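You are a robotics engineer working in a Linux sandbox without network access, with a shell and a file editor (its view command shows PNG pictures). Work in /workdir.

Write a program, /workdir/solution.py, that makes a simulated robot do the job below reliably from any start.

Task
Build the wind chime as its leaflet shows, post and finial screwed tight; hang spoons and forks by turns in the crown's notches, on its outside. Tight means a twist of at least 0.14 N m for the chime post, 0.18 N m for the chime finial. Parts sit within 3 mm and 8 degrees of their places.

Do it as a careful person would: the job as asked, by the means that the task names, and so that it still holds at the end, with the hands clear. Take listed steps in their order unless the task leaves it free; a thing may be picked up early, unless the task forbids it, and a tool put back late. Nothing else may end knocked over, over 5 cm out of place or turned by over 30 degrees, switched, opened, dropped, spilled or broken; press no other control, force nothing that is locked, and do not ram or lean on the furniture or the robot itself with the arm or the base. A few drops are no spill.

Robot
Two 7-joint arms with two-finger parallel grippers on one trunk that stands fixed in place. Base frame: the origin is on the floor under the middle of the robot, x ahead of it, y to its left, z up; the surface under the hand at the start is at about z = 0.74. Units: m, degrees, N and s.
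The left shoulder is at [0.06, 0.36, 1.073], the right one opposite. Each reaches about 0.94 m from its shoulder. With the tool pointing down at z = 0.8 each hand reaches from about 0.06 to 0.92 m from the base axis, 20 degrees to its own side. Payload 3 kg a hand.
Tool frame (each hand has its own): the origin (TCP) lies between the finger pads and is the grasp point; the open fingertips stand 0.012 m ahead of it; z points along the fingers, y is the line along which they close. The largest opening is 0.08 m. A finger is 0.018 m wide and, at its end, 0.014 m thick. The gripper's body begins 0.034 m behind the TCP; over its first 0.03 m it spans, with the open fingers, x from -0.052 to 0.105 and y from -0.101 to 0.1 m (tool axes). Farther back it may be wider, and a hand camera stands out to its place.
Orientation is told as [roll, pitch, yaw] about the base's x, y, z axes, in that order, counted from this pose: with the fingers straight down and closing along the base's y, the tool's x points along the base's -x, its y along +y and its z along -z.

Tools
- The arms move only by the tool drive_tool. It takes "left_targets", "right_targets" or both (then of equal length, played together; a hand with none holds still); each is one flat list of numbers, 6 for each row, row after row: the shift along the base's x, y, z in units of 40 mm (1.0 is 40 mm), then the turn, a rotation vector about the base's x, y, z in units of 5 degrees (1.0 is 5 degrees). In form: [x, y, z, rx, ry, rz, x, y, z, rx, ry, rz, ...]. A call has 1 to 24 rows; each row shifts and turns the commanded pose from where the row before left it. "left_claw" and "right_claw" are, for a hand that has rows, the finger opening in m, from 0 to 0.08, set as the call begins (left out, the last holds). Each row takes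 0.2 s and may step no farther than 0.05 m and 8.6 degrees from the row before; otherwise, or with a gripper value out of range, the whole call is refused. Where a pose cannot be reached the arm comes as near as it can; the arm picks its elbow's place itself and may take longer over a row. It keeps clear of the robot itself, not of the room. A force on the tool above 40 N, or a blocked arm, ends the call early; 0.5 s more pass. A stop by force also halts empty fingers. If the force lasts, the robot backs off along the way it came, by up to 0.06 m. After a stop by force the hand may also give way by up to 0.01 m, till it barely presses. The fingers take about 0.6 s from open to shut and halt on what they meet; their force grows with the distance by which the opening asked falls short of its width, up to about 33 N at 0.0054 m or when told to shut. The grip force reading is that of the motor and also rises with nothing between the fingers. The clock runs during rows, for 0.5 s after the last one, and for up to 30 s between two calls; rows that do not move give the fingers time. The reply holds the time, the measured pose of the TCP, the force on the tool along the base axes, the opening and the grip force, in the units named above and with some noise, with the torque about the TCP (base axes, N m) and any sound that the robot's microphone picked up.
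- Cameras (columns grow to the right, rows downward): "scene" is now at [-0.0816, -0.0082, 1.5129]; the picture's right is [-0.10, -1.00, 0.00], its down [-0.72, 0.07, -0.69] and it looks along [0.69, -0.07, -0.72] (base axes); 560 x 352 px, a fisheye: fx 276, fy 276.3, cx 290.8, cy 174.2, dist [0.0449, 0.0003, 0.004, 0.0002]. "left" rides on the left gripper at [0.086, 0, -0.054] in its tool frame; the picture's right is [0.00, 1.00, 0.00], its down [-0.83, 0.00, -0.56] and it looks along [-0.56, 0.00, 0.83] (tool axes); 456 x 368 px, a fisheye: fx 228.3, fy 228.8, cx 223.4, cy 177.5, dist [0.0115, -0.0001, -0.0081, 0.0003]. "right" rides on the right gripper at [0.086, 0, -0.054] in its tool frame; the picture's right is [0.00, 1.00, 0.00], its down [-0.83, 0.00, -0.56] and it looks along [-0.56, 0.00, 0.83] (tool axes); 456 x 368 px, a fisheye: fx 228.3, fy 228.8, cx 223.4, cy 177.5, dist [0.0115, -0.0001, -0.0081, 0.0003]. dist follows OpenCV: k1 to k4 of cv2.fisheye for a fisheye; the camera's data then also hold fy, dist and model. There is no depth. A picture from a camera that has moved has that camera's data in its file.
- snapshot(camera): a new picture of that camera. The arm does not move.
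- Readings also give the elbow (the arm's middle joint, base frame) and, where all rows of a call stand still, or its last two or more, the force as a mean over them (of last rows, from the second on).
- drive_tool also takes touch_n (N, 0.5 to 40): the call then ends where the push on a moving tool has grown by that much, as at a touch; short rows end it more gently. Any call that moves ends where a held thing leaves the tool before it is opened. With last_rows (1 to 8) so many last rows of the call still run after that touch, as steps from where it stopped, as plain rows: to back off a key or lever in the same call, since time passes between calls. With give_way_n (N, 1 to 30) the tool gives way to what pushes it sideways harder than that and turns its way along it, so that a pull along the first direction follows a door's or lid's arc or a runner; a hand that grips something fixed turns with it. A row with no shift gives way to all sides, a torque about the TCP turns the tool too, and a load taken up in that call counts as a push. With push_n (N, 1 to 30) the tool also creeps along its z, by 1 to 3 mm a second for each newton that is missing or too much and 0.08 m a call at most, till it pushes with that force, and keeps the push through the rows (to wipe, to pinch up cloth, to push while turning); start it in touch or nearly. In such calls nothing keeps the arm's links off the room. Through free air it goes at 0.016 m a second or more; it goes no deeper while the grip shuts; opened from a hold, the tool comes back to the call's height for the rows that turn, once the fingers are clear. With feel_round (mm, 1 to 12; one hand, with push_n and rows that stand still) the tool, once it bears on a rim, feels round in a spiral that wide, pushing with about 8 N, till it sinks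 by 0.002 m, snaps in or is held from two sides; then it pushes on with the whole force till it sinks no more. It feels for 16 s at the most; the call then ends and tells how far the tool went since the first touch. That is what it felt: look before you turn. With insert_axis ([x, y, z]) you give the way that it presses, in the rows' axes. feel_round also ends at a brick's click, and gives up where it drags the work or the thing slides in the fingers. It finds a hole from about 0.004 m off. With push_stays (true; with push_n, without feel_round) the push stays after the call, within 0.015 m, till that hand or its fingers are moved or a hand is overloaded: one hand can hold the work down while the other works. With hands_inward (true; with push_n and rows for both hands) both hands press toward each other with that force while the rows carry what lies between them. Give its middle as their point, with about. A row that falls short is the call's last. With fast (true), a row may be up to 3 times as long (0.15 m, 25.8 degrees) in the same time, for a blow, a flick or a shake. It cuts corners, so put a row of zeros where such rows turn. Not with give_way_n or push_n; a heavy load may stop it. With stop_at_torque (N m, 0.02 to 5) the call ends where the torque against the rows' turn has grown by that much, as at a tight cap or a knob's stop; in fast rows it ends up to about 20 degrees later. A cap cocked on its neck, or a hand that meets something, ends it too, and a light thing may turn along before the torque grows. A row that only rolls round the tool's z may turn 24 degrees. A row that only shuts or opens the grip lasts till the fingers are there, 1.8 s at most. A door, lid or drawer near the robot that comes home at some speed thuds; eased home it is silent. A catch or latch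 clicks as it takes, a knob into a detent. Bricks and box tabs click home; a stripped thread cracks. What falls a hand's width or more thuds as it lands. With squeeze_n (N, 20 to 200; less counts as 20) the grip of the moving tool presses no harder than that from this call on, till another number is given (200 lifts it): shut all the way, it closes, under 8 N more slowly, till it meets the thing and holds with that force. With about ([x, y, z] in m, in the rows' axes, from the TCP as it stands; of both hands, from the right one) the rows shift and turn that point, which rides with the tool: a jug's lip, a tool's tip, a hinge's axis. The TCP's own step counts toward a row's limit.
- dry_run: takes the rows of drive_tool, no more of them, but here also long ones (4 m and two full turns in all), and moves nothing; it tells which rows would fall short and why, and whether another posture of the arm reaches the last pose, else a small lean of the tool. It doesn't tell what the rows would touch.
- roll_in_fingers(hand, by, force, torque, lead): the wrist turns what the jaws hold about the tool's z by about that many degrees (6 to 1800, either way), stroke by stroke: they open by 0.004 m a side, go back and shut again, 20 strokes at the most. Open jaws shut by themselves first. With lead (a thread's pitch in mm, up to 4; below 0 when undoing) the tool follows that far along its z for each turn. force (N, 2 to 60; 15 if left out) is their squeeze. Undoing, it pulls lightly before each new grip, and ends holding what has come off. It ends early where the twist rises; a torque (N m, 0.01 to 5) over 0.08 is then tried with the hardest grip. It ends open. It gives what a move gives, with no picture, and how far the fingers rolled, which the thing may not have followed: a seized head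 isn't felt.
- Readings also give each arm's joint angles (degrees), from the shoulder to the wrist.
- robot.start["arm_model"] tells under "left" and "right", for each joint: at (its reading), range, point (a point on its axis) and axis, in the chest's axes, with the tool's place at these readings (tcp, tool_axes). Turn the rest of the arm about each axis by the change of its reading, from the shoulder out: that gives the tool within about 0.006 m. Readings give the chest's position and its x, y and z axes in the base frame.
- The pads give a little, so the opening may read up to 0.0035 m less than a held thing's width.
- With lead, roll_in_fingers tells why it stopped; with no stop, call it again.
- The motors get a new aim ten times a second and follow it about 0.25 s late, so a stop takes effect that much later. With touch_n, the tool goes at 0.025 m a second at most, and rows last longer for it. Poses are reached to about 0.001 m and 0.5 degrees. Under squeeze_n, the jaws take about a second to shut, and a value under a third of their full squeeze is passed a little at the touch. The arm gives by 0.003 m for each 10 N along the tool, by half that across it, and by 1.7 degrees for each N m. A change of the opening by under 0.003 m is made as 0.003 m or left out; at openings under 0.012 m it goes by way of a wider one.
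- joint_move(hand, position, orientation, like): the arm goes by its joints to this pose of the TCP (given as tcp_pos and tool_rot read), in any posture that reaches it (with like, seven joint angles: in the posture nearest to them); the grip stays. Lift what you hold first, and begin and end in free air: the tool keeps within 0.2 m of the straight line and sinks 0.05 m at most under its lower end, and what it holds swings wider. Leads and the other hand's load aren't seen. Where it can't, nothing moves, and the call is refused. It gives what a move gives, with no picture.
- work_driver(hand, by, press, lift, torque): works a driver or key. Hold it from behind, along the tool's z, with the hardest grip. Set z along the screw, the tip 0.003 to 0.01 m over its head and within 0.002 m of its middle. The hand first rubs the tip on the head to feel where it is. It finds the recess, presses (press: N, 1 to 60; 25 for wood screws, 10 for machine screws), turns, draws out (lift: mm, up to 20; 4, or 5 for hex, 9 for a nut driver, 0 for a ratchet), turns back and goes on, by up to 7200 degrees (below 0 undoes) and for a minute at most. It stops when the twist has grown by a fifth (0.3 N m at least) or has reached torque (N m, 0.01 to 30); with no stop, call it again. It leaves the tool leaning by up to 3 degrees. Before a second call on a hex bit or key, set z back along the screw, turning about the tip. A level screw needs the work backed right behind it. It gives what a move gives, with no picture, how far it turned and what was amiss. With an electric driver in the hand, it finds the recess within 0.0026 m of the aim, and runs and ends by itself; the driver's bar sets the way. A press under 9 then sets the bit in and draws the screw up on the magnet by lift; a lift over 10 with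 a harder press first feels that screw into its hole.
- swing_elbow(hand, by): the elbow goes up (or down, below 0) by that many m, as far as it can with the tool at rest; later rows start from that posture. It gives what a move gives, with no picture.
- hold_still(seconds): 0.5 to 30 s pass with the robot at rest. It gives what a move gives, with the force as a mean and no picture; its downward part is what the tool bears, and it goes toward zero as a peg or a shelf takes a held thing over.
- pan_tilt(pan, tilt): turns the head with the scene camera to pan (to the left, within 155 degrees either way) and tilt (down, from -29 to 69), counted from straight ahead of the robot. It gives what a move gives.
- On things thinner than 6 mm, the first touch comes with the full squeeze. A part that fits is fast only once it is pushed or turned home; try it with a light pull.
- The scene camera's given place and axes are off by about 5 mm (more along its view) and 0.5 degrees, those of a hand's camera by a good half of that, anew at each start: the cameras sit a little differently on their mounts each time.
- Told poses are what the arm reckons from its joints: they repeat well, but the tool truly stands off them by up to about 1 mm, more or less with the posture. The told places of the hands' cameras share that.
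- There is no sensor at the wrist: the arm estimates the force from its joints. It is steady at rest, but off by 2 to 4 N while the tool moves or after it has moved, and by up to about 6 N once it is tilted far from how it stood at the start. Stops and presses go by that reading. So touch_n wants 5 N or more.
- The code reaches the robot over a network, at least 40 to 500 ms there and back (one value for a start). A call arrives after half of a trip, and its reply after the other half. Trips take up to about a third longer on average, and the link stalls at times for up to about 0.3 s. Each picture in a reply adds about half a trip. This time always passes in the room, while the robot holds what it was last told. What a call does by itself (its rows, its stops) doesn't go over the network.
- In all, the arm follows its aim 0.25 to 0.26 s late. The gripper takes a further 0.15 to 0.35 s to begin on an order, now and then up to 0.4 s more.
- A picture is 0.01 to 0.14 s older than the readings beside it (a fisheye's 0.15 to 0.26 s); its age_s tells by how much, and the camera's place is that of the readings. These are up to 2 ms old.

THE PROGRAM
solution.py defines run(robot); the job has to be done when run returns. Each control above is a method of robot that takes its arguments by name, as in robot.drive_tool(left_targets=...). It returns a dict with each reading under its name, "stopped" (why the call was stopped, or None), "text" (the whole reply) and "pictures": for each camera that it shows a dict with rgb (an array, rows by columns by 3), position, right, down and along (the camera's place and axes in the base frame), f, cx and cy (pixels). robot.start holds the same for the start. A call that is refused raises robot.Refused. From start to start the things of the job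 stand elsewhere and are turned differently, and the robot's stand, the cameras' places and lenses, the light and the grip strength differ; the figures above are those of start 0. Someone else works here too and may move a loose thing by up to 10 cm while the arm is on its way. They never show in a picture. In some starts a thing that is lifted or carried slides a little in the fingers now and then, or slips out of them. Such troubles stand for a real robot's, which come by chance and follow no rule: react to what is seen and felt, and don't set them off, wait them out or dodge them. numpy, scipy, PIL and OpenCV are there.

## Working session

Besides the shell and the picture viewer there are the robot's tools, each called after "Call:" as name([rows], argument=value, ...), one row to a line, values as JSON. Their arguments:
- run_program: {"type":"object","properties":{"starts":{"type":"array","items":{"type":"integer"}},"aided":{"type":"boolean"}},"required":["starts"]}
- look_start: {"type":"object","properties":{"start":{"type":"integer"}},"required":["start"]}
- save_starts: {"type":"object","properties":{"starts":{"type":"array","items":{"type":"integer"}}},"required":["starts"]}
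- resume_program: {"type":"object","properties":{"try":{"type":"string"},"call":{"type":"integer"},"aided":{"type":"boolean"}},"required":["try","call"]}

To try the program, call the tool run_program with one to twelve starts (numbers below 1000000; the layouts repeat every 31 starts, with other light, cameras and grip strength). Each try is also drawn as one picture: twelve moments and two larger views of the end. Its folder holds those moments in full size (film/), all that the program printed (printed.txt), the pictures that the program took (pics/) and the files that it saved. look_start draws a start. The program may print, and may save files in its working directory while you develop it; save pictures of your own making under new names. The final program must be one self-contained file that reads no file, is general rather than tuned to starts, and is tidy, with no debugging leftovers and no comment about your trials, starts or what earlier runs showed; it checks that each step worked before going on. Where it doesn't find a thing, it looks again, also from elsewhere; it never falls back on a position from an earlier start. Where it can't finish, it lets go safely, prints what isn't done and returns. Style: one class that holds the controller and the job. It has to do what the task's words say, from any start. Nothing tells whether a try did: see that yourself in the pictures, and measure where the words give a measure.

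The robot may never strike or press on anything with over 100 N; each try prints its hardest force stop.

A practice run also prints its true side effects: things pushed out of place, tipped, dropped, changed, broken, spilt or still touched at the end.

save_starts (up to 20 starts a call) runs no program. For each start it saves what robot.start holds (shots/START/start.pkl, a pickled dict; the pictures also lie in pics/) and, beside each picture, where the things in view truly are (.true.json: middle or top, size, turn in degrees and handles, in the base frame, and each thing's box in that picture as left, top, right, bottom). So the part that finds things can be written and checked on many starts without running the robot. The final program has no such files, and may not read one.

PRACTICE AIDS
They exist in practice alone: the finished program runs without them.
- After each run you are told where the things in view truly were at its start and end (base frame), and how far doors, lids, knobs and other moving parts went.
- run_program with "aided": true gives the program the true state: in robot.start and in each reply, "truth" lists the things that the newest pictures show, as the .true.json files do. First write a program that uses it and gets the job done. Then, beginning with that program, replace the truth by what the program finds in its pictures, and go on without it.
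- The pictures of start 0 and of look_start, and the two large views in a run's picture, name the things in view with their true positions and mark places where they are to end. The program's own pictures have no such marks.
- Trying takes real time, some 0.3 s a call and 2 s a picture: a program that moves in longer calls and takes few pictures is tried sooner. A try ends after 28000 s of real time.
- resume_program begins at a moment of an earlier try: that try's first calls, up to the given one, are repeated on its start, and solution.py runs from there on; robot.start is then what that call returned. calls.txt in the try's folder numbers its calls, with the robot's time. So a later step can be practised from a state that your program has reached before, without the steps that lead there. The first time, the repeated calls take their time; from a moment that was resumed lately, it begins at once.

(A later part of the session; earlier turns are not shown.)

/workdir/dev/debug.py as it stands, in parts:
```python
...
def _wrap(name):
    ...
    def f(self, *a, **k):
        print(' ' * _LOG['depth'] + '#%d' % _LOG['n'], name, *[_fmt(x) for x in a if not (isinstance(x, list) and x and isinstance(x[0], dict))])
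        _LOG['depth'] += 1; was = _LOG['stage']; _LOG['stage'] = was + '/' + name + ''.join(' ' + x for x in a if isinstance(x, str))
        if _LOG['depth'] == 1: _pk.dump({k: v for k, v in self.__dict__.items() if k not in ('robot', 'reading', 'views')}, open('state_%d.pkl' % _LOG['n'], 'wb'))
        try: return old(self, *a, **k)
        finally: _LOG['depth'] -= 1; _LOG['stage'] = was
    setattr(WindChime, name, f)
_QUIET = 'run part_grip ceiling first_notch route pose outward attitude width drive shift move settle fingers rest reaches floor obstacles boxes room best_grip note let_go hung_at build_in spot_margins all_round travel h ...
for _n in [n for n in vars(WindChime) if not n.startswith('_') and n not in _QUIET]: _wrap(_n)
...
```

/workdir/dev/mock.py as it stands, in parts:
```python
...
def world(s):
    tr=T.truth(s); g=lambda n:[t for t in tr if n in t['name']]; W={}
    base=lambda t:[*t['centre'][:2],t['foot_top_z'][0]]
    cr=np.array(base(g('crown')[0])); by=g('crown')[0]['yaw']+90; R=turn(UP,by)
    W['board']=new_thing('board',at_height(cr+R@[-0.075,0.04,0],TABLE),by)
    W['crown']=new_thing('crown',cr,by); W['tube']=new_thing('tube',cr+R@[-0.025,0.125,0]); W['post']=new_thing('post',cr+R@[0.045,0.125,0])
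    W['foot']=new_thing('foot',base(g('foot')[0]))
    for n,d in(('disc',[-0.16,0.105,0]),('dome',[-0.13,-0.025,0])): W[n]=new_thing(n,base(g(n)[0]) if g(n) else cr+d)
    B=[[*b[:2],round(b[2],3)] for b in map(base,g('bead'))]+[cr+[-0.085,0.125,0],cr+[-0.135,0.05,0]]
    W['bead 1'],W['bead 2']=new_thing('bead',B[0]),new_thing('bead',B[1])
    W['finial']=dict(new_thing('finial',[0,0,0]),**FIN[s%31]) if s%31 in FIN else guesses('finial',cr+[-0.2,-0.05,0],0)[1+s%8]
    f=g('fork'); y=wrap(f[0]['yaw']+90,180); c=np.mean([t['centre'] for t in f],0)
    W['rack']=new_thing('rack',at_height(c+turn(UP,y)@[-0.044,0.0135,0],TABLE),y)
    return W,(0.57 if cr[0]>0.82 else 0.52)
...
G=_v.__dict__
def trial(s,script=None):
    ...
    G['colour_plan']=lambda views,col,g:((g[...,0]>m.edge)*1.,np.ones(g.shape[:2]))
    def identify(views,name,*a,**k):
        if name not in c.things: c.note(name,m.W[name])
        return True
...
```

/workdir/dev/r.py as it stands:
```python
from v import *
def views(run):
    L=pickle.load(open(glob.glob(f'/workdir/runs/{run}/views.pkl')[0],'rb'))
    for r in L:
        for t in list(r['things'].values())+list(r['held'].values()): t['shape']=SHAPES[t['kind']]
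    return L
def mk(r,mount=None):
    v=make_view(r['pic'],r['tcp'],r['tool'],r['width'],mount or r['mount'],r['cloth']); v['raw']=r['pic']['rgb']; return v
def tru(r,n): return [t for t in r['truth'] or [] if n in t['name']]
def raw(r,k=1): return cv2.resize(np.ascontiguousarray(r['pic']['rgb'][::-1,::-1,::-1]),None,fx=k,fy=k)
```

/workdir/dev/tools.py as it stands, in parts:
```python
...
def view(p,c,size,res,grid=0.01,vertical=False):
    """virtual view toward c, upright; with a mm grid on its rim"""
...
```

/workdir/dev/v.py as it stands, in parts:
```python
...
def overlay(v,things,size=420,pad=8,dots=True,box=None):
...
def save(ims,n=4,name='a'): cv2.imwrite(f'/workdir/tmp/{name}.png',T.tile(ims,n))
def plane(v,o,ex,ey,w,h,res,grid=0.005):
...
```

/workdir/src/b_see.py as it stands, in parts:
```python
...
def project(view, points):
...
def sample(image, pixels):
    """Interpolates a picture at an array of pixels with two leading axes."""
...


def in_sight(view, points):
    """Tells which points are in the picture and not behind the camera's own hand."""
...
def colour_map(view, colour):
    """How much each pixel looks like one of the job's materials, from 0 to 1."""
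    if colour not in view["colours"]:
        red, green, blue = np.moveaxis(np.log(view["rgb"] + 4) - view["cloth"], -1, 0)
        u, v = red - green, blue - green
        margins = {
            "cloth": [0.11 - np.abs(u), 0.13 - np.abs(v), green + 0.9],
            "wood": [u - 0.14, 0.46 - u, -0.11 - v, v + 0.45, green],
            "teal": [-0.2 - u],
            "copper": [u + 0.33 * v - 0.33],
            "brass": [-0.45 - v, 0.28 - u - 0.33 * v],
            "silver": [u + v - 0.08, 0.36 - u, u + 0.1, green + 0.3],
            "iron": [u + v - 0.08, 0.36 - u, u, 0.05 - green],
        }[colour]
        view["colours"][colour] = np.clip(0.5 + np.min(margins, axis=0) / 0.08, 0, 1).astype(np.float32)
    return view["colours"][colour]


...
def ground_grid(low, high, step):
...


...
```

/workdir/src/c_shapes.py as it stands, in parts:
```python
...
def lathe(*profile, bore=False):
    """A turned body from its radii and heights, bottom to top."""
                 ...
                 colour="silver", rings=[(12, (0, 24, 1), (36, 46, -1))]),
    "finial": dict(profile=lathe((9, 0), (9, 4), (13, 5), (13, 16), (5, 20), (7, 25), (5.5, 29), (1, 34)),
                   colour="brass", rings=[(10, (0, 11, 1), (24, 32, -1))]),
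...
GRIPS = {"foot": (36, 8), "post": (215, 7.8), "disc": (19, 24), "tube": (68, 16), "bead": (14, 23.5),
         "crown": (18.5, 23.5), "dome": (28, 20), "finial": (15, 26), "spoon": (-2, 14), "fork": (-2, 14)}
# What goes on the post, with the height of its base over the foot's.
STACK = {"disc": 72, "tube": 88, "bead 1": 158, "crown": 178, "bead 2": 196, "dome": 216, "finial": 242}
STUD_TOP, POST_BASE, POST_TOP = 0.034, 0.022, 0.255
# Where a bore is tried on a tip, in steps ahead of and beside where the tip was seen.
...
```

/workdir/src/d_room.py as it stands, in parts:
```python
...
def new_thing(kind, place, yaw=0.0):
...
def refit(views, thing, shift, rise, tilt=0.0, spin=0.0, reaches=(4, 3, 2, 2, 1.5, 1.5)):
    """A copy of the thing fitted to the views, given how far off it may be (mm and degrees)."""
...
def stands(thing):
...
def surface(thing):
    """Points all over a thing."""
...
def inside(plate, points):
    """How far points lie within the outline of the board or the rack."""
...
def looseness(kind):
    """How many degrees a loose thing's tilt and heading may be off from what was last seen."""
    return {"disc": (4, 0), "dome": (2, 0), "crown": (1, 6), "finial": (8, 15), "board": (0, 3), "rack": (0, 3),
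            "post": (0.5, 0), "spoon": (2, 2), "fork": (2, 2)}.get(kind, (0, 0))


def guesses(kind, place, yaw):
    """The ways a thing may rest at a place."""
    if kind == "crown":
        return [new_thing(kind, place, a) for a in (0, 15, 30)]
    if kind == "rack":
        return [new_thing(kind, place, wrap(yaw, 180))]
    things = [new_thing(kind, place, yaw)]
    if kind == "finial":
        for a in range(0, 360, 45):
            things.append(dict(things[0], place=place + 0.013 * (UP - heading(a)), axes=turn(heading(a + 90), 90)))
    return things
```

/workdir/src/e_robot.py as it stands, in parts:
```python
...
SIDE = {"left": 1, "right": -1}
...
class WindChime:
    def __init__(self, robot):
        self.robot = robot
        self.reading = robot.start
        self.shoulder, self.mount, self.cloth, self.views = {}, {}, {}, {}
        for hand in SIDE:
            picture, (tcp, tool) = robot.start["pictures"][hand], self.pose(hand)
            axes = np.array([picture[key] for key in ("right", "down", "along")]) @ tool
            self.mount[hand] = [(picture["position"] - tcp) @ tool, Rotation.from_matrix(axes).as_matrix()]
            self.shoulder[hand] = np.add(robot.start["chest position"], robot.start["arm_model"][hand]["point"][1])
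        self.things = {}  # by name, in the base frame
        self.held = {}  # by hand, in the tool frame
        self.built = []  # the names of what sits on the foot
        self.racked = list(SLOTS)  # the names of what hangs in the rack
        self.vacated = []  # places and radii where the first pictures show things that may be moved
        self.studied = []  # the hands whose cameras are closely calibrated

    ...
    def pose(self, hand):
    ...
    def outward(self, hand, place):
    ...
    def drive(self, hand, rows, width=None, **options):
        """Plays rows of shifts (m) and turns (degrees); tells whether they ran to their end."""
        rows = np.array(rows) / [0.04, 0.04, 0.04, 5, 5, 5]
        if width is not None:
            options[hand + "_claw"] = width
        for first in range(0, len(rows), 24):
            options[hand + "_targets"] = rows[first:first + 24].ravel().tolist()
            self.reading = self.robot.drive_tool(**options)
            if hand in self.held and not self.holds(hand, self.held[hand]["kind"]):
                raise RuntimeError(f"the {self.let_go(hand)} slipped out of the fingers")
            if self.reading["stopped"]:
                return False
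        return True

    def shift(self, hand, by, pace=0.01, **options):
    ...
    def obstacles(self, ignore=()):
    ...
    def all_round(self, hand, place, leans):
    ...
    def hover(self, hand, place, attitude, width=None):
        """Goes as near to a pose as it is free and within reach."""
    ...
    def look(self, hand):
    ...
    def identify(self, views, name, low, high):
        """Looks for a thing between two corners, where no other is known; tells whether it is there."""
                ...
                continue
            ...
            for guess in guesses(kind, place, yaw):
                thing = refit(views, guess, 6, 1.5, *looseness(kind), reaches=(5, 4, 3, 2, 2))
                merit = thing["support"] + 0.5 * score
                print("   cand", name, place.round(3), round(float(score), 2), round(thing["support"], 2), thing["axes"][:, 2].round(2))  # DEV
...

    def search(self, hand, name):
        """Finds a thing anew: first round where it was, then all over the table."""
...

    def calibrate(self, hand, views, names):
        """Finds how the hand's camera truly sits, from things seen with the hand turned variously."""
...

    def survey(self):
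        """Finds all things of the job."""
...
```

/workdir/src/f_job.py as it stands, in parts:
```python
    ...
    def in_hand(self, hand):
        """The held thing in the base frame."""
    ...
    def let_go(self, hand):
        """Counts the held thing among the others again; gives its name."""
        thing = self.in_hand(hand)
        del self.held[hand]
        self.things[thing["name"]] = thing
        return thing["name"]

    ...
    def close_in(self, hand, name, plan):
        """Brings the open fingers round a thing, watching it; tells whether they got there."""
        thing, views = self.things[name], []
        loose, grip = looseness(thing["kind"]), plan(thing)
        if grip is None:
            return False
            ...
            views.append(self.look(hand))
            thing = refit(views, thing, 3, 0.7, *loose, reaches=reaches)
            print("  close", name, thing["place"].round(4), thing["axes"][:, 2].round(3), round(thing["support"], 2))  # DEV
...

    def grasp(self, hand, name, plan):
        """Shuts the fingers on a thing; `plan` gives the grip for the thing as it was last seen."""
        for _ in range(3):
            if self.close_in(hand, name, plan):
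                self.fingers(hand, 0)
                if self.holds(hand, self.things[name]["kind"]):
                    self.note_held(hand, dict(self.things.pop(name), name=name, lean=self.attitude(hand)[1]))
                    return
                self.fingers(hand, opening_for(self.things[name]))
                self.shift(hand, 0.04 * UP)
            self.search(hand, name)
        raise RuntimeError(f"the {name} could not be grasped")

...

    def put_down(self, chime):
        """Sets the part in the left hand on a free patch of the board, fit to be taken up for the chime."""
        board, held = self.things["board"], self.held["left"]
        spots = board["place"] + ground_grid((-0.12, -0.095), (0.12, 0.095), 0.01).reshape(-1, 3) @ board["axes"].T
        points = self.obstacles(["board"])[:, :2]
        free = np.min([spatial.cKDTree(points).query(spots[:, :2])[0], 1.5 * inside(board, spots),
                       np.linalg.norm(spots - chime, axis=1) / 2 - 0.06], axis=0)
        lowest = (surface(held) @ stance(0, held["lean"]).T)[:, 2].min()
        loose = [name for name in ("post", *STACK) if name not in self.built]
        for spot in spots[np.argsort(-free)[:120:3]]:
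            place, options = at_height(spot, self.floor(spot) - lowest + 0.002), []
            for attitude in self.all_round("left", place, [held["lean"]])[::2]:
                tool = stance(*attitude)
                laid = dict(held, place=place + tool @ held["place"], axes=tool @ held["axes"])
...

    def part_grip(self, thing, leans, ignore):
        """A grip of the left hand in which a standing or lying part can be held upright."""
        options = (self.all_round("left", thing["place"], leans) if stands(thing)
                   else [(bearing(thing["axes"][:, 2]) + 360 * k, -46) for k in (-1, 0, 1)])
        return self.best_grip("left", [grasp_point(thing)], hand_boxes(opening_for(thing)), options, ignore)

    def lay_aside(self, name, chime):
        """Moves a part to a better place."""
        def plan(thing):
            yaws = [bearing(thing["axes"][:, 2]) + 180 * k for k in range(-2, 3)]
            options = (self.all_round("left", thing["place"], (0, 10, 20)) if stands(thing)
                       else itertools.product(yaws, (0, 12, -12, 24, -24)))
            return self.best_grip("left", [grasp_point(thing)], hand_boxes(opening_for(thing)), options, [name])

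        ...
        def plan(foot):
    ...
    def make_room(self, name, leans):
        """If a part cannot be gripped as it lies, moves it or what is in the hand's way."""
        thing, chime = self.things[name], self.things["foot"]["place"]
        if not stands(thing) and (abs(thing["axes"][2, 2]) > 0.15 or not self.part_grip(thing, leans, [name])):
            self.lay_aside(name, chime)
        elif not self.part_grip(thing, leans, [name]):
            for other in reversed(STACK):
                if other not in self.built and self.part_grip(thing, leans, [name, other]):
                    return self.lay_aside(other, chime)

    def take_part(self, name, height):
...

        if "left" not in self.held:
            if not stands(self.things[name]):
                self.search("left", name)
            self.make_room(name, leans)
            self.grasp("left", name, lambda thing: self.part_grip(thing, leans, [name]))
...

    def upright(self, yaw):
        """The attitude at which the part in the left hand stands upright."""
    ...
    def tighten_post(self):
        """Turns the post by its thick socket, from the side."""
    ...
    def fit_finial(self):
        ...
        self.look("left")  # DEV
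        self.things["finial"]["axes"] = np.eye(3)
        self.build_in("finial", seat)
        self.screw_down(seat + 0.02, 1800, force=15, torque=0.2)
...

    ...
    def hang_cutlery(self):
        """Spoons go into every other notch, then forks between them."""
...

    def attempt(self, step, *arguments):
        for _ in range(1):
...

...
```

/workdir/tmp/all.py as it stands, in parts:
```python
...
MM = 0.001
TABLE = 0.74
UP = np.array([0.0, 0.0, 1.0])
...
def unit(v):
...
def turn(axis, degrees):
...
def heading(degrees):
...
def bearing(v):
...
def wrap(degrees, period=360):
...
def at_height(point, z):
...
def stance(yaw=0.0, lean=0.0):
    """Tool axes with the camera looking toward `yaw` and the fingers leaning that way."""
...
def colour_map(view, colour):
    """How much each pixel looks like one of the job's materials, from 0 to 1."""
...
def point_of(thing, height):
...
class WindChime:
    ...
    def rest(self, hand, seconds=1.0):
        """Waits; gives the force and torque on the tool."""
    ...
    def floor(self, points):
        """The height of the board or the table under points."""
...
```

View /workdir/tmp/a.png

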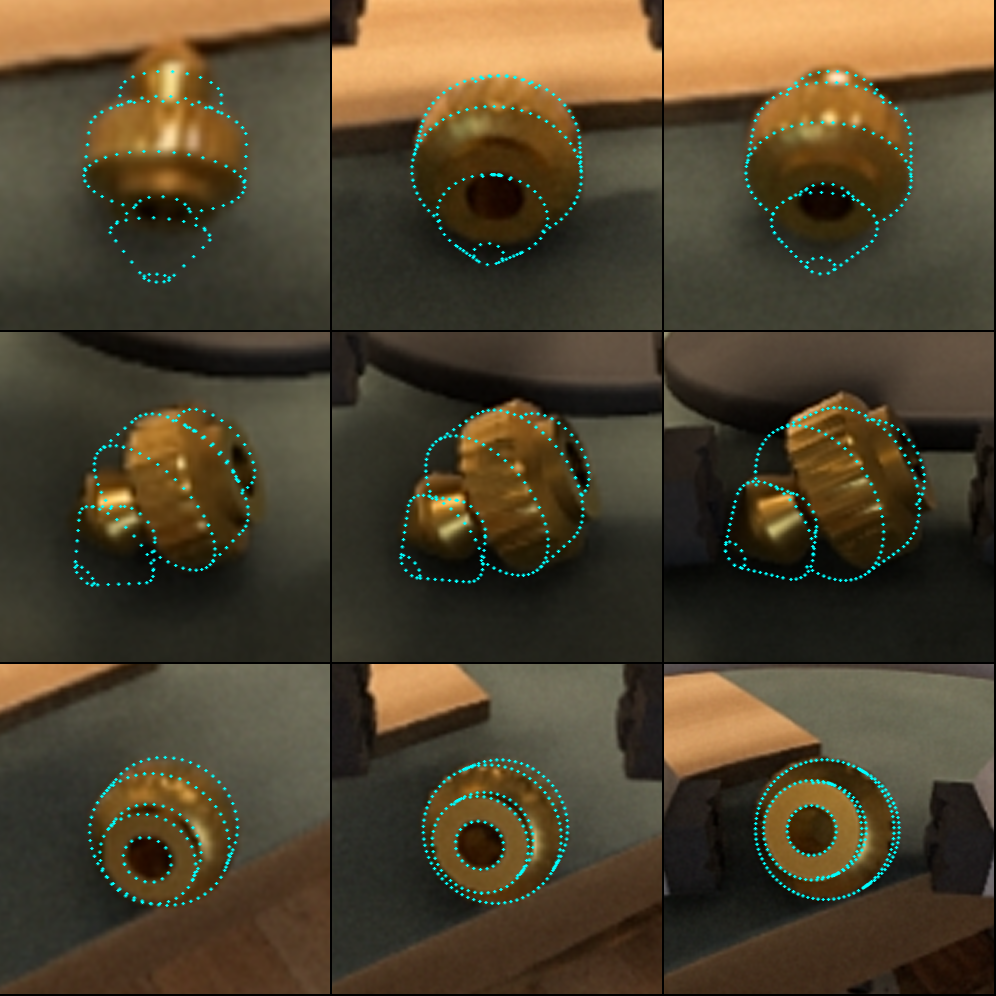

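```bash
cd /workdir/dev && cat > t17.py <<'E'
from r import *
ims=[]
for run in ('018_start0','018_start5','018_start3','018_start7'):
    A=views(run)
    L=[r for r in A if 'close_in left finial' in r['stage'] ][1:2]+[r for r in A if 'search left finial' in r['stage'] ][:1]
    if not L: L=A[:2]
    for r in L:
        v=mk(r); t=A[-1]['things']['finial']; d=np.linalg.norm(v['eye']-t['place']); box=(point_of(t,0.013),0.033*228/d)
        ims.append(overlay(v,[t],size=250,dots=False,box=box))
        v['raw']=np.dstack([colour_map(v,'brass')*255]*3).astype(np.uint8)
        ims.append(overlay(v,[t],size=250,dots=False,box=box))
save(ims,4)
E
python t17.py
```

```text
(no output)
```

View /workdir/tmp/a.png

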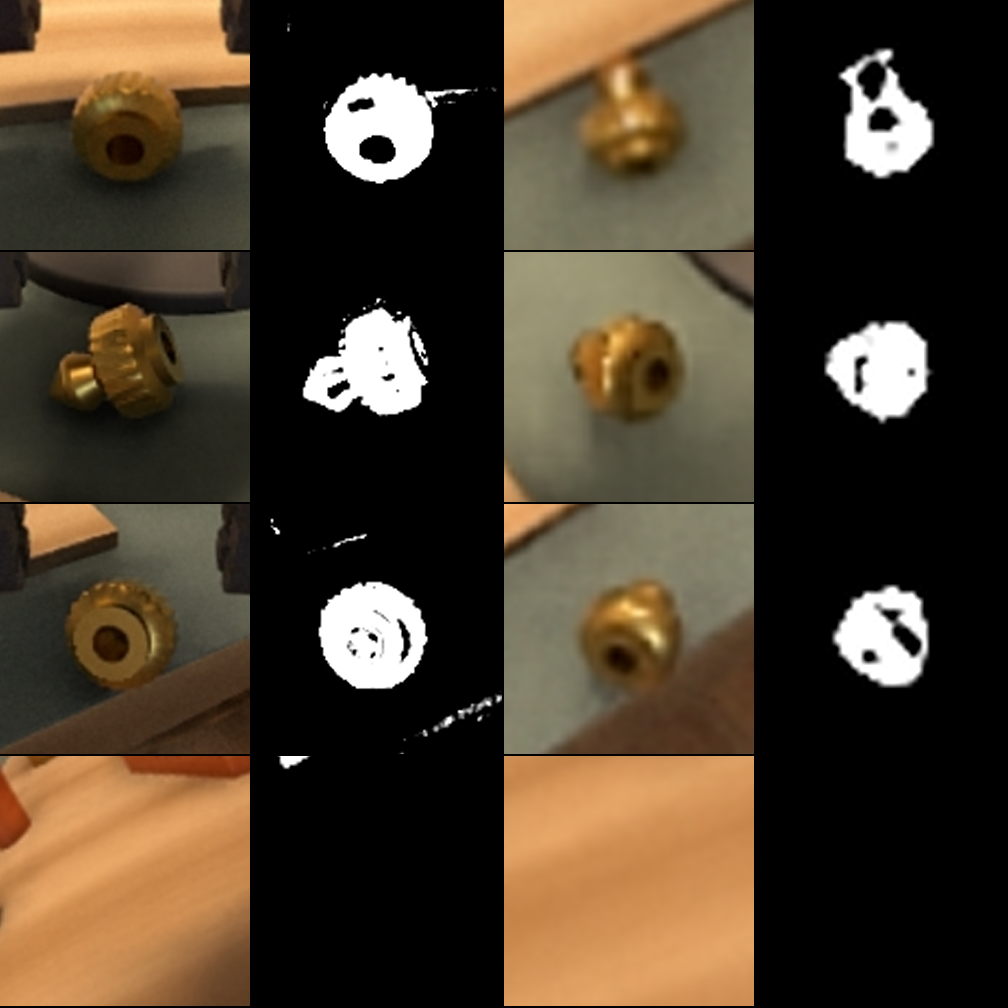

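```bash
cd /workdir && python - <<'E'
p='src/b_see.py'; s=open(p).read()
s=s.rstrip('\n')+'''


# ---------------------------------------------------------------- silhouettes

CELL, CELLS = 0.0007, 96


def colour_window(view, colour, middle):
    """A square facing the camera round a point: the eye, the axes, where it has the colour, where it is seen."""
    along = unit(middle - view["eye"])
    across = unit(np.cross(view["axes"][1], along))
    axes = np.array([across, np.cross(along, across), along])
    cells = middle + (np.stack(np.meshgrid(*[np.arange(CELLS)] * 2), -1) - CELLS / 2) * CELL @ axes[:2]
    mask = sample(colour_map(view, colour), project(view, cells)) > 0.5
    mask = ndimage.binary_opening(ndimage.binary_fill_holes(ndimage.binary_closing(mask, iterations=2)), iterations=3)
    return view["eye"], axes * [[1], [1], [CELL / np.linalg.norm(middle - view["eye"])]], mask, in_sight(view, cells)


def rings_of(thing):
    angle = np.linspace(0, 2 * np.pi, 16, endpoint=False)
    r, z = thing["shape"]["profile"][2:, :, None].transpose(1, 0, 2)
    return thing["place"] + np.stack([r * np.cos(angle), r * np.sin(angle), z + 0 * angle], -1) @ thing["axes"].T


def overlap(windows, thing):
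    """The share of a turned body's silhouettes and the windows' coloured patches that they have in common."""
    rings, common, total = rings_of(thing), 0, 200
    for eye, axes, mask, seen in windows:
        local = (rings - eye) @ axes.T
        cells = ((local[..., :2] / local[..., 2:] + CELLS / 2) * 16).astype(np.int32)
        shadow = np.zeros((CELLS, CELLS), np.uint8)
        for pair in zip(cells, cells[1:]):
            cv2.fillConvexPoly(shadow, cv2.convexHull(np.vstack(pair)), 1, shift=4)
        common += np.count_nonzero(shadow & mask & seen)
        total += np.count_nonzero((shadow | mask) & seen)
    return common / total


def rested(thing, middle, floor):
    """The finial with its knurl's middle over a point and its body on a floor."""
    thing = dict(thing, place=middle - KNURL * thing["axes"][:, 2])
    return dict(thing, place=thing["place"] + (floor - rings_of(thing)[:4, :, 2].min()) * UP)


def fit_finial(views, thing, floor, anew):
    """Fits the finial, whose glints mislead an outline, by its silhouette; `anew` tries all ways it may rest."""
    middle = thing["place"] + KNURL * thing["axes"][:, 2]
    windows = [colour_window(view, "brass", middle) for view in views]
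    poses = [np.eye(3)] + [turn(heading(a), tilt) for a in range(0, 360, 30) for tilt in (90, 120)]
    things = [rested(dict(thing, axes=axes), middle, floor) for axes in (poses if anew else [thing["axes"]])]
    for step, count in ((3, 5), (1.5, 2), (0.7, 1), (0.3, 1)):
        for thing in things:
            best, before = overlap(windows, thing), -1
            while best > before + 0.002:
                before = best
                for way in step * np.vstack([np.eye(5), -np.eye(5)]):
                    middle = thing["place"] + KNURL * thing["axes"][:, 2] + way[:3] * (MM, MM, 0)
                    trial = rested(dict(thing, axes=turn(way[2:], 4) @ thing["axes"]), middle, floor)
                    merit = overlap(windows, trial)
                    if merit > best:
                        best = merit
                        thing.update(trial)
            thing["support"] = best ** 2
        things = sorted(things, key=lambda other: -other["support"])[:count]
    return things[0]
'''
open(p,'w').write(s)
p='src/c_shapes.py'; s=open(p).read()
s=s.replace('lathe((9, 0), (9, 4), (13, 5), (13, 16), (5, 20), (7, 25), (5.5, 29), (1, 34))','lathe((4, 0), (8.5, 0), (8.5, 4), (12.8, 7.5), (12.8, 16), (4.5, 20), (7, 26), (1.5, 33))')
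s=s.replace('STUD_TOP, POST_BASE, POST_TOP = 0.034, 0.022, 0.255','STUD_TOP, POST_BASE, POST_TOP, KNURL = 0.034, 0.022, 0.255, 0.012')
open(p,'w').write(s)
E
cd dev && cat > t18.py <<'E'
from r import *
import time
ims=[];D=[]
for run in ('018_start0','018_start5','018_start3'):
    A=views(run)
    for L in ([r for r in A if 'close_in left finial' in r['stage']][:3],[r for r in A if 'search left finial' in r['stage']][:2],[r for r in A if 'survey' in r['stage'] and r['hand']=='left']):
        V=[mk(r,A[-1]['mount'] if A[-1]['hand']=='left' else None) for r in L]; t=A[-1]['things']['finial']; t=dict(t,place=at_height(point_of(t,0.012),0.741),axes=np.eye(3))
        t0=time.time(); t=fit_finial(V,t,TABLE,True)
        print(run,len(V),t['place'],round(bearing(t['axes'][:,2])),round(np.degrees(np.arccos(t['axes'][2,2]))),round(t['support'],2),round(time.time()-t0,1))
        v=V[-1]; ims.append(overlay(v,[t],size=330,box=(point_of(t,0.013),0.028*228/np.linalg.norm(v['eye']-t['place']))))
save(ims,3)
E
python t18.py
```

```text
018_start0 3 [0.5485 0.0708 0.76  ] 1 132 0.68 0.3
018_start0 2 [0.5446 0.0736 0.7498] -11 72 0.37 0.2
018_start0 5 [0.5446 0.0713 0.7547] -4 98 0.23 0.4
018_start5 3 [0.7076 0.054  0.7581] 47 114 0.62 0.2
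018_start5 2 [0.7131 0.0639 0.7597] -24 157 0.5 0.2
018_start5 5 [0.7128 0.0674 0.7602] -40 150 0.38 0.4
018_start3 3 [ 0.5202 -0.0262  0.7601] -26 130 0.73 0.2
018_start3 2 [ 0.5257 -0.0281  0.7599] -61 155 0.43 0.2
018_start3 5 [ 0.5226 -0.0281  0.7602] -65 149 0.33 0.4
```

View /workdir/tmp/a.png

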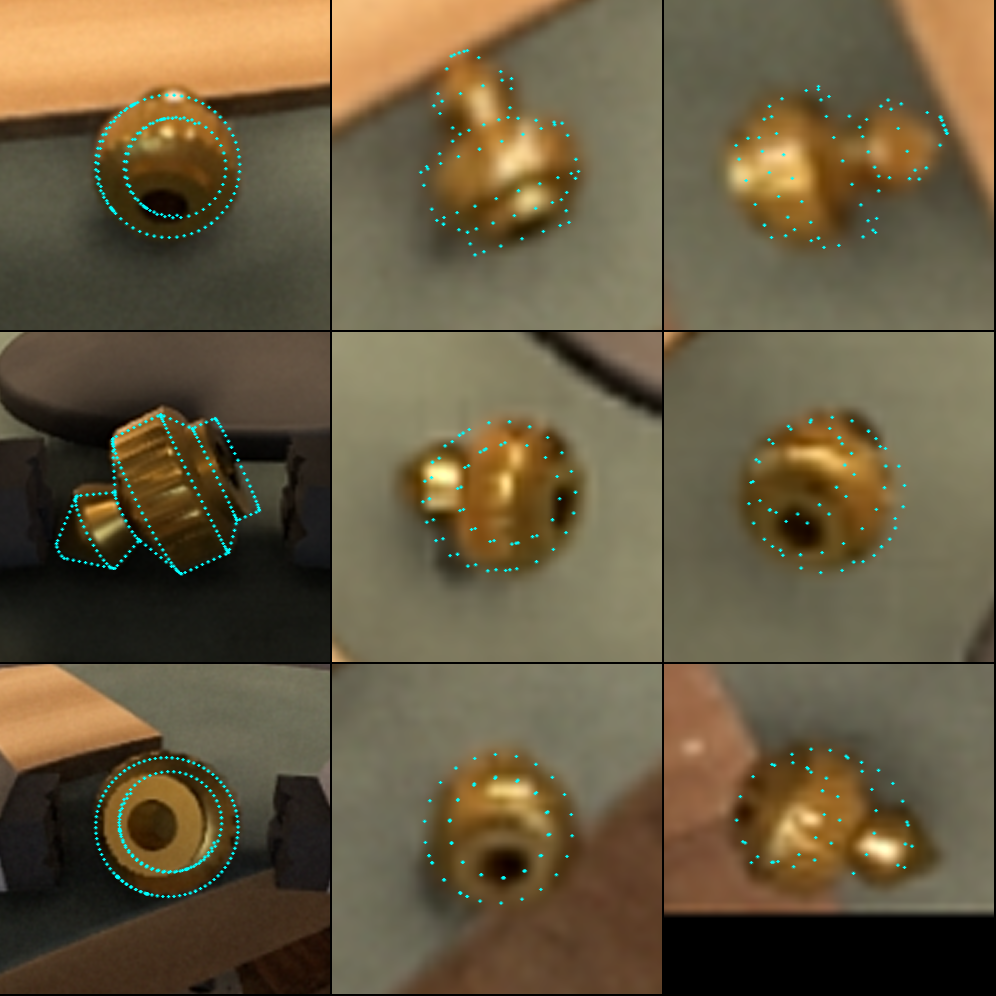

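```bash
cd /workdir/dev && cat > t19.py <<'E'
from r import *
ims=[]
for run in ('018_start0','018_start5','018_start3'):
    A=views(run)
    L=[r for r in A if 'close_in left finial' in r['stage']][:3]+[r for r in A if 'search left finial' in r['stage']][:2]+[r for r in A if 'survey' in r['stage'] and r['hand']=='left'][1:4]
    t=A[-1]['things']['finial']; mid=at_height(point_of(t,0.012),0.753)
    rows=[[],[]]
    for r in L:
        v=mk(r,A[-1]['mount']); along=unit(mid-v['eye']); ac=unit(np.cross(v['axes'][1],along)); ax=np.array([ac,np.cross(along,ac)])
        cells=mid+(np.stack(np.meshgrid(*[np.arange(160)]*2),-1)-80)*0.00035@ax
        px=project(v,cells); im=sample(np.ascontiguousarray(v['raw'][...,::-1]),px)
        red,green,blue=np.moveaxis(np.log(sample(v['rgb'],px)+4)-v['cloth'],-1,0); u,w=red-green,blue-green
        rows[0].append(im); rows[1].append(np.dstack([np.clip(-w*200,0,255),np.clip(-w*200,0,255),np.clip(u*400,0,255)]).astype(np.uint8))
    ims+=rows[0]+rows[1]
save(ims,8)
E
python t19.py
```

```text
(no output)
```

View /workdir/tmp/a.png

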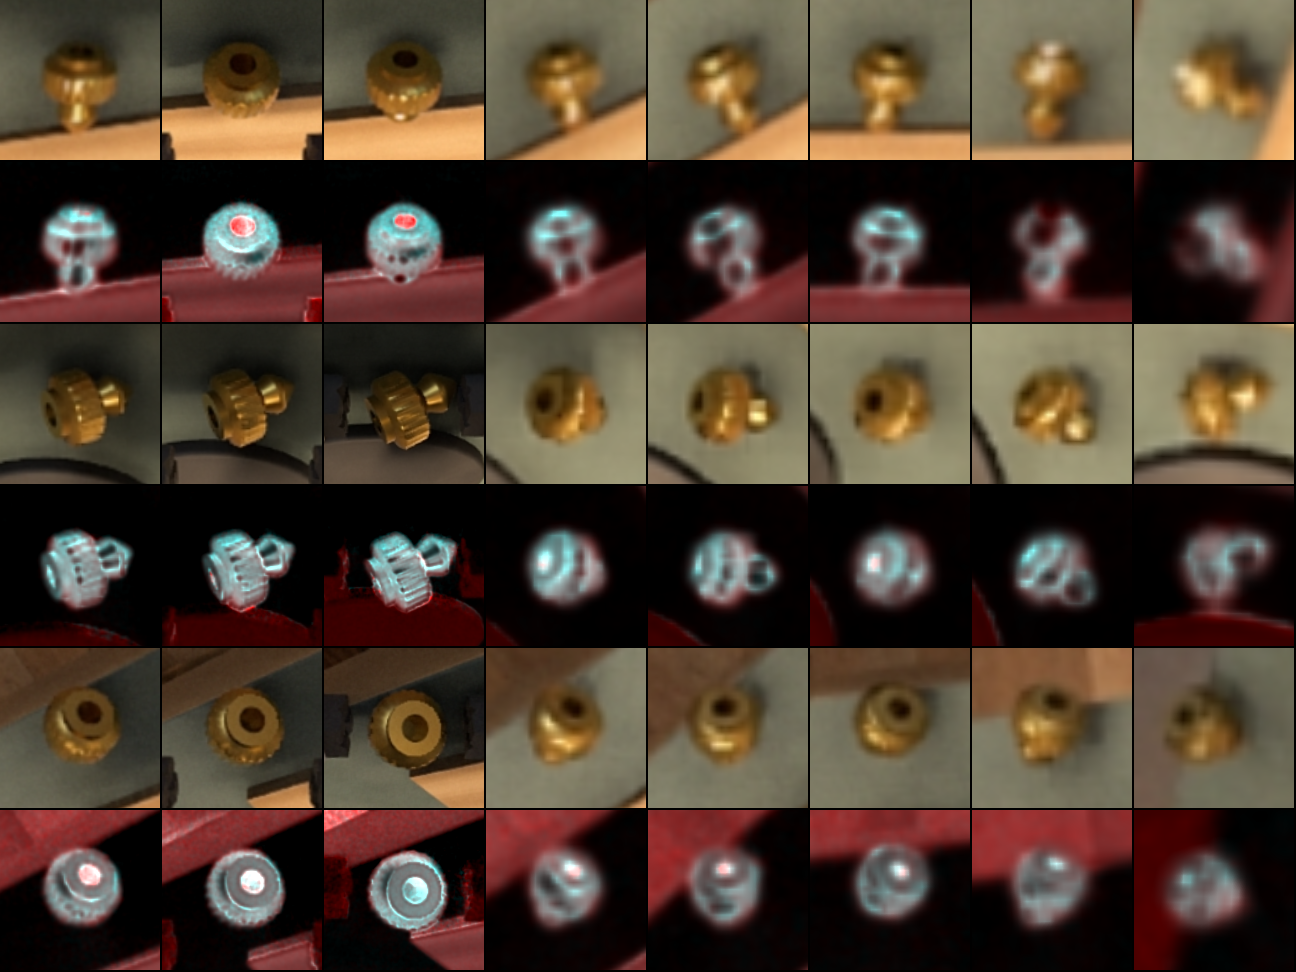

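```bash
cd /workdir && python - <<'E'
p='src/b_see.py'; s=open(p).read()
s=s.replace('''"brass": [-0.45 - v, 0.28 - u - 0.33 * v],''','''"brass": [-0.2 - v - 0.8 * u, -0.25 - v],''')
s=s.replace('''mask = ndimage.binary_opening(ndimage.binary_fill_holes(ndimage.binary_closing(mask, iterations=2)), iterations=3)''','''mask = ndimage.binary_opening(ndimage.binary_fill_holes(ndimage.binary_closing(mask, iterations=3)), iterations=2)''')
s=s.replace('''    return thing["place"] + np.stack([r * np.cos(angle)''','''    r = r - CELL / 2
    return thing["place"] + np.stack([r * np.cos(angle)''')
s=s.replace('''                    if merit > best:
''','''                    if merit > best and rings_of(trial)[..., 2].min() > TABLE - 0.0005:
''')
open(p,'w').write(s)
E
cd dev && python t18.py
```

```text
018_start0 3 [0.5448 0.0735 0.754 ] -12 96 0.71 0.3
018_start0 2 [0.5469 0.0745 0.7587] -23 120 0.43 0.2
018_start0 5 [0.5433 0.074  0.7522] -13 89 0.36 0.3
018_start5 3 [0.7071 0.0549 0.7577] 44 113 0.7 0.2
018_start5 2 [0.707 0.058 0.759] 31 121 0.63 0.2
018_start5 5 [0.7075 0.0576 0.759 ] 36 122 0.5 0.4
018_start3 3 [ 0.534  -0.0353  0.7461] 141 49 0.78 0.2
018_start3 2 [ 0.5278 -0.0358  0.7437] 110 27 0.58 0.2
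018_start3 5 [ 0.5195 -0.0234  0.7586] -57 120 0.48 0.3
```

View /workdir/tmp/a.png

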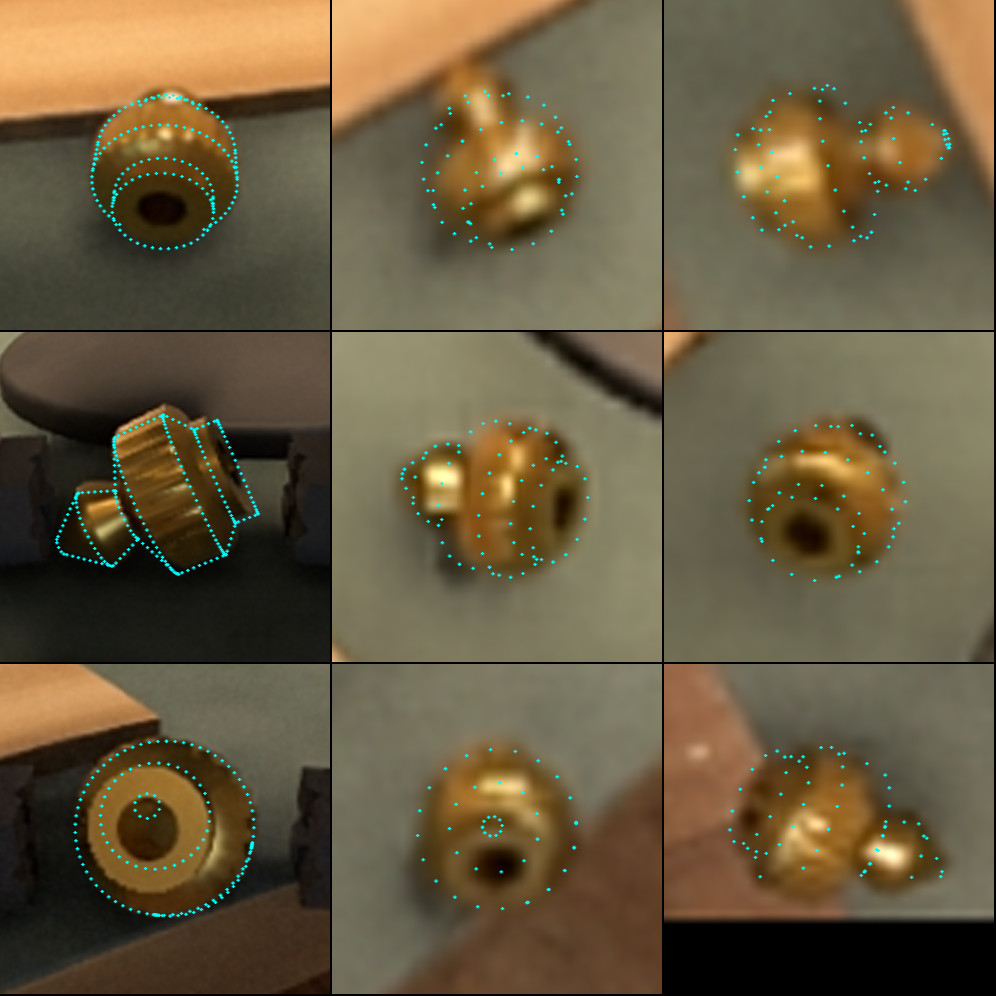

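```bash
cd /workdir/dev && cat > t20.py <<'E'
from r import *
A=views('018_start5'); L=[r for r in A if 'close_in left finial' in r['stage']]
V=[mk(r,A[-1]['mount']) for r in L[:3]+[r for r in A if 'search left finial' in r['stage']][:2]]; t=A[-1]['things']['finial']; t=dict(t,place=at_height(point_of(t,0.012),0.741),axes=np.eye(3))
t=fit_finial(V,t,TABLE,True); print(t['place'],bearing(t['axes'][:,2]),np.degrees(np.arccos(t['axes'][2,2])))
ims=[]
for v in V[1:3]:
    a=t['axes'][:,2]; d=unit(point_of(t,0.015)-v['eye']); print(np.degrees(np.arccos(a@d))); ex=unit(np.cross(d,a))
    ims.append(plane(v,point_of(t,0.015),ex,-a,0.04,0.044,0.00007))
save(ims,2)
E
python t20.py
```

```text
[0.7069 0.0559 0.7583] 39.97639664311836 116.87199708159582
72.06586390177642
76.66209622950004
```

View /workdir/tmp/a.png

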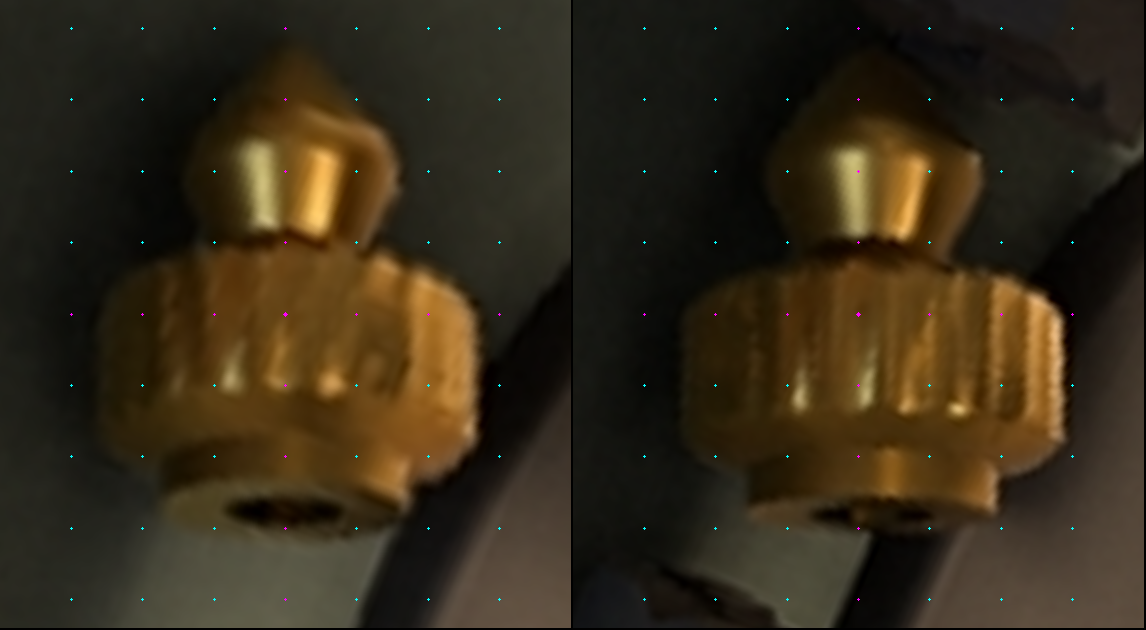

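```bash
cd /workdir && python - <<'E'
p='src/c_shapes.py'; s=open(p).read()
s=s.replace('lathe((4, 0), (8.5, 0), (8.5, 4), (12.8, 7.5), (12.8, 16), (4.5, 20), (7, 26), (1.5, 33))','lathe((8.6, 0), (8.6, 3), (13, 5.6), (13, 14.6), (5, 17.5), (7.3, 25), (1, 34))')
s=s.replace('0.255, 0.012','0.255, 0.01').replace('"finial": (15, 26)','"finial": (11, 26)')
open(p,'w').write(s)
p='src/b_see.py'; s=open(p).read()
s=s.replace('["profile"][2:, :, None]','["profile"][1:, :, None]')
s=s.replace('def fit_finial(','def finial_pose(')
open(p,'w').write(s)

p='src/d_room.py'; s=open(p).read()
a=s.index('    things = [new_thing(kind, place, yaw)]')
s=s[:a]+'    return [new_thing(kind, place, yaw)]\n'
s=s.replace('"finial": (8, 15), ','')
open(p,'w').write(s)

p='src/e_robot.py'; s=open(p).read()
s=s.replace('''                thing = refit(views, guess, 6, 1.5, *looseness(kind), reaches=(5, 4, 3, 2, 2))
''','''                thing = (finial_pose(views, guess, place[2], True) if kind == "finial"
                         else refit(views, guess, 6, 1.5, *looseness(kind), reaches=(5, 4, 3, 2, 2)))
''')
s=s.replace('''    def calibrate(self''','''    def study_finial(self):
        """Sees from three sides, close by, how the finial rests, unless that is known."""
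        for _ in range(3):
            thing, views = self.things["finial"], []
            if "views" in thing:
                return
            middle = point_of(thing, KNURL)
            for wound in (-130, -40, 50):
                yaw = self.outward("left", middle) + wound
                self.hover("left", middle + 0.045 * UP + 0.02 * heading(yaw), (yaw, 0), 0.08)
                views.append(self.look("left"))
            floors = np.unique(self.floor(middle + np.array([0.006 * heading(a) for a in range(0, 360, 45)])))
            thing = max((dict(finial_pose(views, thing, floor, True), views=views, floor=floor) for floor in floors),
                        key=lambda other: other["support"])
            print("  finial", thing["place"], round(bearing(thing["axes"][:, 2])), round(np.degrees(np.arccos(thing["axes"][2, 2]))), thing["floor"], round(thing["support"], 2))  # DEV
            if thing["support"] > 0.5:
                self.things["finial"] = thing
            else:
                self.search("left", "finial")

    def follow(self, views, thing, reaches):
        """Fits a loose thing anew as the hand comes nearer; its support tells whether it is still there."""
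        if "views" in thing:
            there = overlap([colour_window(views[-1], "brass", point_of(thing, KNURL))], thing) ** 2
            return dict(finial_pose(thing["views"] + views, thing, thing["floor"], False), support=there)
        thing = refit(views, thing, 3, 0.7, *looseness(thing["kind"]), reaches=reaches)
        points = surface(thing)
        return dict(thing, place=thing["place"] + max(np.min(self.floor(points)) - points[:, 2].min(), 0) * UP)

    def calibrate(self''')
open(p,'w').write(s)

p='src/f_job.py'; s=open(p).read()
s=s.replace('''        thing, views = self.things[name], []
        loose, grip = looseness(thing["kind"]), plan(thing)
''','''        if name == "finial":
            self.study_finial()
        thing, views = self.things[name], []
        grip = plan(thing)
''')
s=s.replace('thing = refit(views, thing, 3, 0.7, *loose, reaches=reaches)','thing = self.follow(views, thing, reaches)')
s=s.replace('''        thing = self.in_hand(hand)
        del self.held[hand]
''','''        thing = self.in_hand(hand)
        thing.pop("views", None)
        del self.held[hand]
''')
a=s.index('    def put_down('); b=s.index('        for spot in spots[np.argsort(-free)')
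s=s[:a]+'''    def put_down(self, chime):
        """Sets the part in the left hand on a free patch of the board, fit to be taken up for the chime."""
        board, held = self.things["board"], self.held["left"]
        spots = board["place"] + ground_grid((-0.12, -0.095), (0.12, 0.095), 0.01).reshape(-1, 3) @ board["axes"].T
        points = self.obstacles(["board"])[:, :2]
        free = np.min([spatial.cKDTree(points).query(spots[:, :2])[0], 1.5 * inside(board, spots),
                       np.linalg.norm(spots - chime, axis=1) / 2 - 0.06], axis=0)
        lean = self.upright(0)[1]
        if not -30 < lean < 30:
            lean = wrap(lean + 90, 180)
        lowest = (surface(held) @ stance(0, lean).T)[:, 2].min()
        loose = [name for name in ("post", *STACK) if name not in self.built]
'''+s[b:]
s=s.replace('self.all_round("left", place, [held["lean"]])[::2]','self.all_round("left", place, [lean])[::2]')
s=s.replace('''            yaws = [bearing(thing["axes"][:, 2]) + 180 * k for k in range(-2, 3)]
            options = (self.all_round("left", thing["place"], (0, 10, 20)) if stands(thing)
                       else itertools.product(yaws, (0, 12, -12, 24, -24)))
''','''            options = self.all_round("left", thing["place"], (0, 10, 20))
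            if not stands(thing):
                droop = -np.degrees(np.arcsin(thing["axes"][2, 2]))
                options = [(bearing(thing["axes"][:, 2]) + 180 * k, lean) for k in range(-2, 3)
                           for lean in range(-36, 25, 6) if -40 < lean + droop * (-1) ** k < 18]
''')
s=s.replace('''        thing, chime = self.things[name], self.things["foot"]["place"]
        if not stands(thing) and (abs(thing["axes"][2, 2]) > 0.15 or not self.part_grip(thing, leans, [name])):
            self.lay_aside(name, chime)
        elif not self.part_grip(thing, leans, [name]):
            for other in reversed(STACK):
                if other not in self.built and self.part_grip(thing, leans, [name, other]):
                    return self.lay_aside(other, chime)
''','''        for _ in range(3):
            if name == "finial":
                self.study_finial()
            thing = self.things[name]
            if self.part_grip(thing, leans, [name]):
                return
            others = [other for other in reversed(STACK)
                      if other not in self.built and self.part_grip(thing, leans, [name, other])]
            self.lay_aside((others + [name])[0], self.things["foot"]["place"])
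''')
s=s.replace('''        options = (self.all_round("left", thing["place"], leans) if stands(thing)
                   else [(bearing(thing["axes"][:, 2]) + 360 * k, -46) for k in (-1, 0, 1)])
''','''        options = self.all_round("left", thing["place"], leans)
        if not stands(thing):
            options = [(bearing(thing["axes"][:, 2]) + 360 * k, -46) for k in (-1, 0, 1) if thing["axes"][2, 2] > -0.17]
''')
s=s.replace('''            if not stands(self.things[name]):
                self.search("left", name)
''','')
a=s.index('    def attempt(')
s=s[:a]+'''    def recover(self):
        """After a mishap: lifts the hands, sets down a part that is still held, and looks for what fell."""
        for hand in SIDE:
            if self.pose(hand)[0][2] < 1.03:
                self.shift(hand, 0.03 * UP, pace=0.005, touch_n=8)
        if "left" in self.held and self.held["left"]["kind"] not in ("post", "tube"):
            self.put_down(self.things["foot"]["place"])
        while self.fallen:
            hand, name = self.fallen.pop()
            self.things[name]["place"][2] = TABLE
            self.search(hand, name)

    def attempt(self, step, *arguments):
        for tries_left in (3, 2, 1, 0):
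            try:
                self.recover() if tries_left < 3 else None
                return step(*arguments)
            except (RuntimeError, self.robot.Refused) as trouble:
                print("Trouble:", trouble)
                if not tries_left:
                    raise

    def run(self):
        self.survey()
        self.attempt(self.place_foot)
        self.attempt(self.fit_post)
        self.tighten_post()
        for name in list(STACK)[:-1]:
            self.attempt(self.stack_part, name)
        self.attempt(self.fit_finial)
        self.hang_cutlery()


def run(robot):
    WindChime(robot).run()
'''
s=s.replace('''        self.things["finial"]["axes"] = np.eye(3)
''','''        self.things["finial"]["axes"] = np.eye(3)
''')
open(p,'w').write(s)
p='src/e_robot.py'; s=open(p).read()
s=s.replace('''                raise RuntimeError(f"the {self.let_go(hand)} slipped out of the fingers")''','''                self.fallen.append((hand, self.let_go(hand)))
                raise RuntimeError(f"the {self.fallen[-1][1]} slipped out of the fingers")''')
s=s.replace('''        self.vacated = []  #''','''        self.fallen = []  # the hands and names of what has slipped and is yet to be found
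        self.vacated = []  #''')
open(p,'w').write(s)
p='dev/mock.py'; s=open(p).read()
s=s.replace("guesses('finial',cr+[-0.2,-0.05,0],0)[1+s%8]","rested(dict(new_thing('finial',[0,0,0]),axes=turn(heading(45*s),(90,119,119)[s%3])),cr+[-0.24,-0.05,0],TABLE)")
s=s.replace("    def identify(views","    G['finial_pose']=lambda views,thing,floor,anew:dict(thing,support=0.7); G['overlap']=lambda *a:0.8; G['colour_window']=lambda *a:0\n    def identify(views")
open(p,'w').write(s)
E
sed -i "s/_QUIET = 'run /_QUIET = 'run follow /" dev/debug.py
sed -i "s/_pk.dump({k: v for k, v in self.__dict__.items() if k not in ('robot', 'reading', 'views')}/_pk.dump({k: ({n: {a: b for a, b in t.items() if a != 'views'} for n, t in v.items()} if k in ('things', 'held') else v) for k, v in self.__dict__.items() if k not in ('robot', 'reading', 'views')}/" dev/debug.py
cd dev && time python mock.py -kTrouble 0 1 2 3 4 5 6 7 8 2>&1 | cut -c1-220 | grep -v '^ \|^$' | head -80; cd ..; dev/build.sh dev
```

```text
0 t1132 n402 cpu2  
1 t1131 n402 cpu2  
2 t665 n248 cpu2 Trouble: the finial could not be grasped Trouble: the finial could not be grasped Trouble: the finial could not be grasped Trouble: the finial could not be grasped  FAIL ^^^^^^^^^^^^^^^^^
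RuntimeError: the finial could not be grasped
3 t1127 n401 cpu2  
4 t1122 n397 cpu2  
5 t1119 n401 cpu5  
6 t1118 n402 cpu3  
7 t1122 n400 cpu3  
8 t668 n248 cpu2 Trouble: the finial could not be grasped Trouble: the finial could not be grasped Trouble: the finial could not be grasped Trouble: the finial could not be grasped  FAIL ^^^^^^^^^^^^^^^^^
RuntimeError: the finial could not be grasped
1466 solution.py
real	0m26.121s
user	0m26.177s
sys	0m0.106s
```

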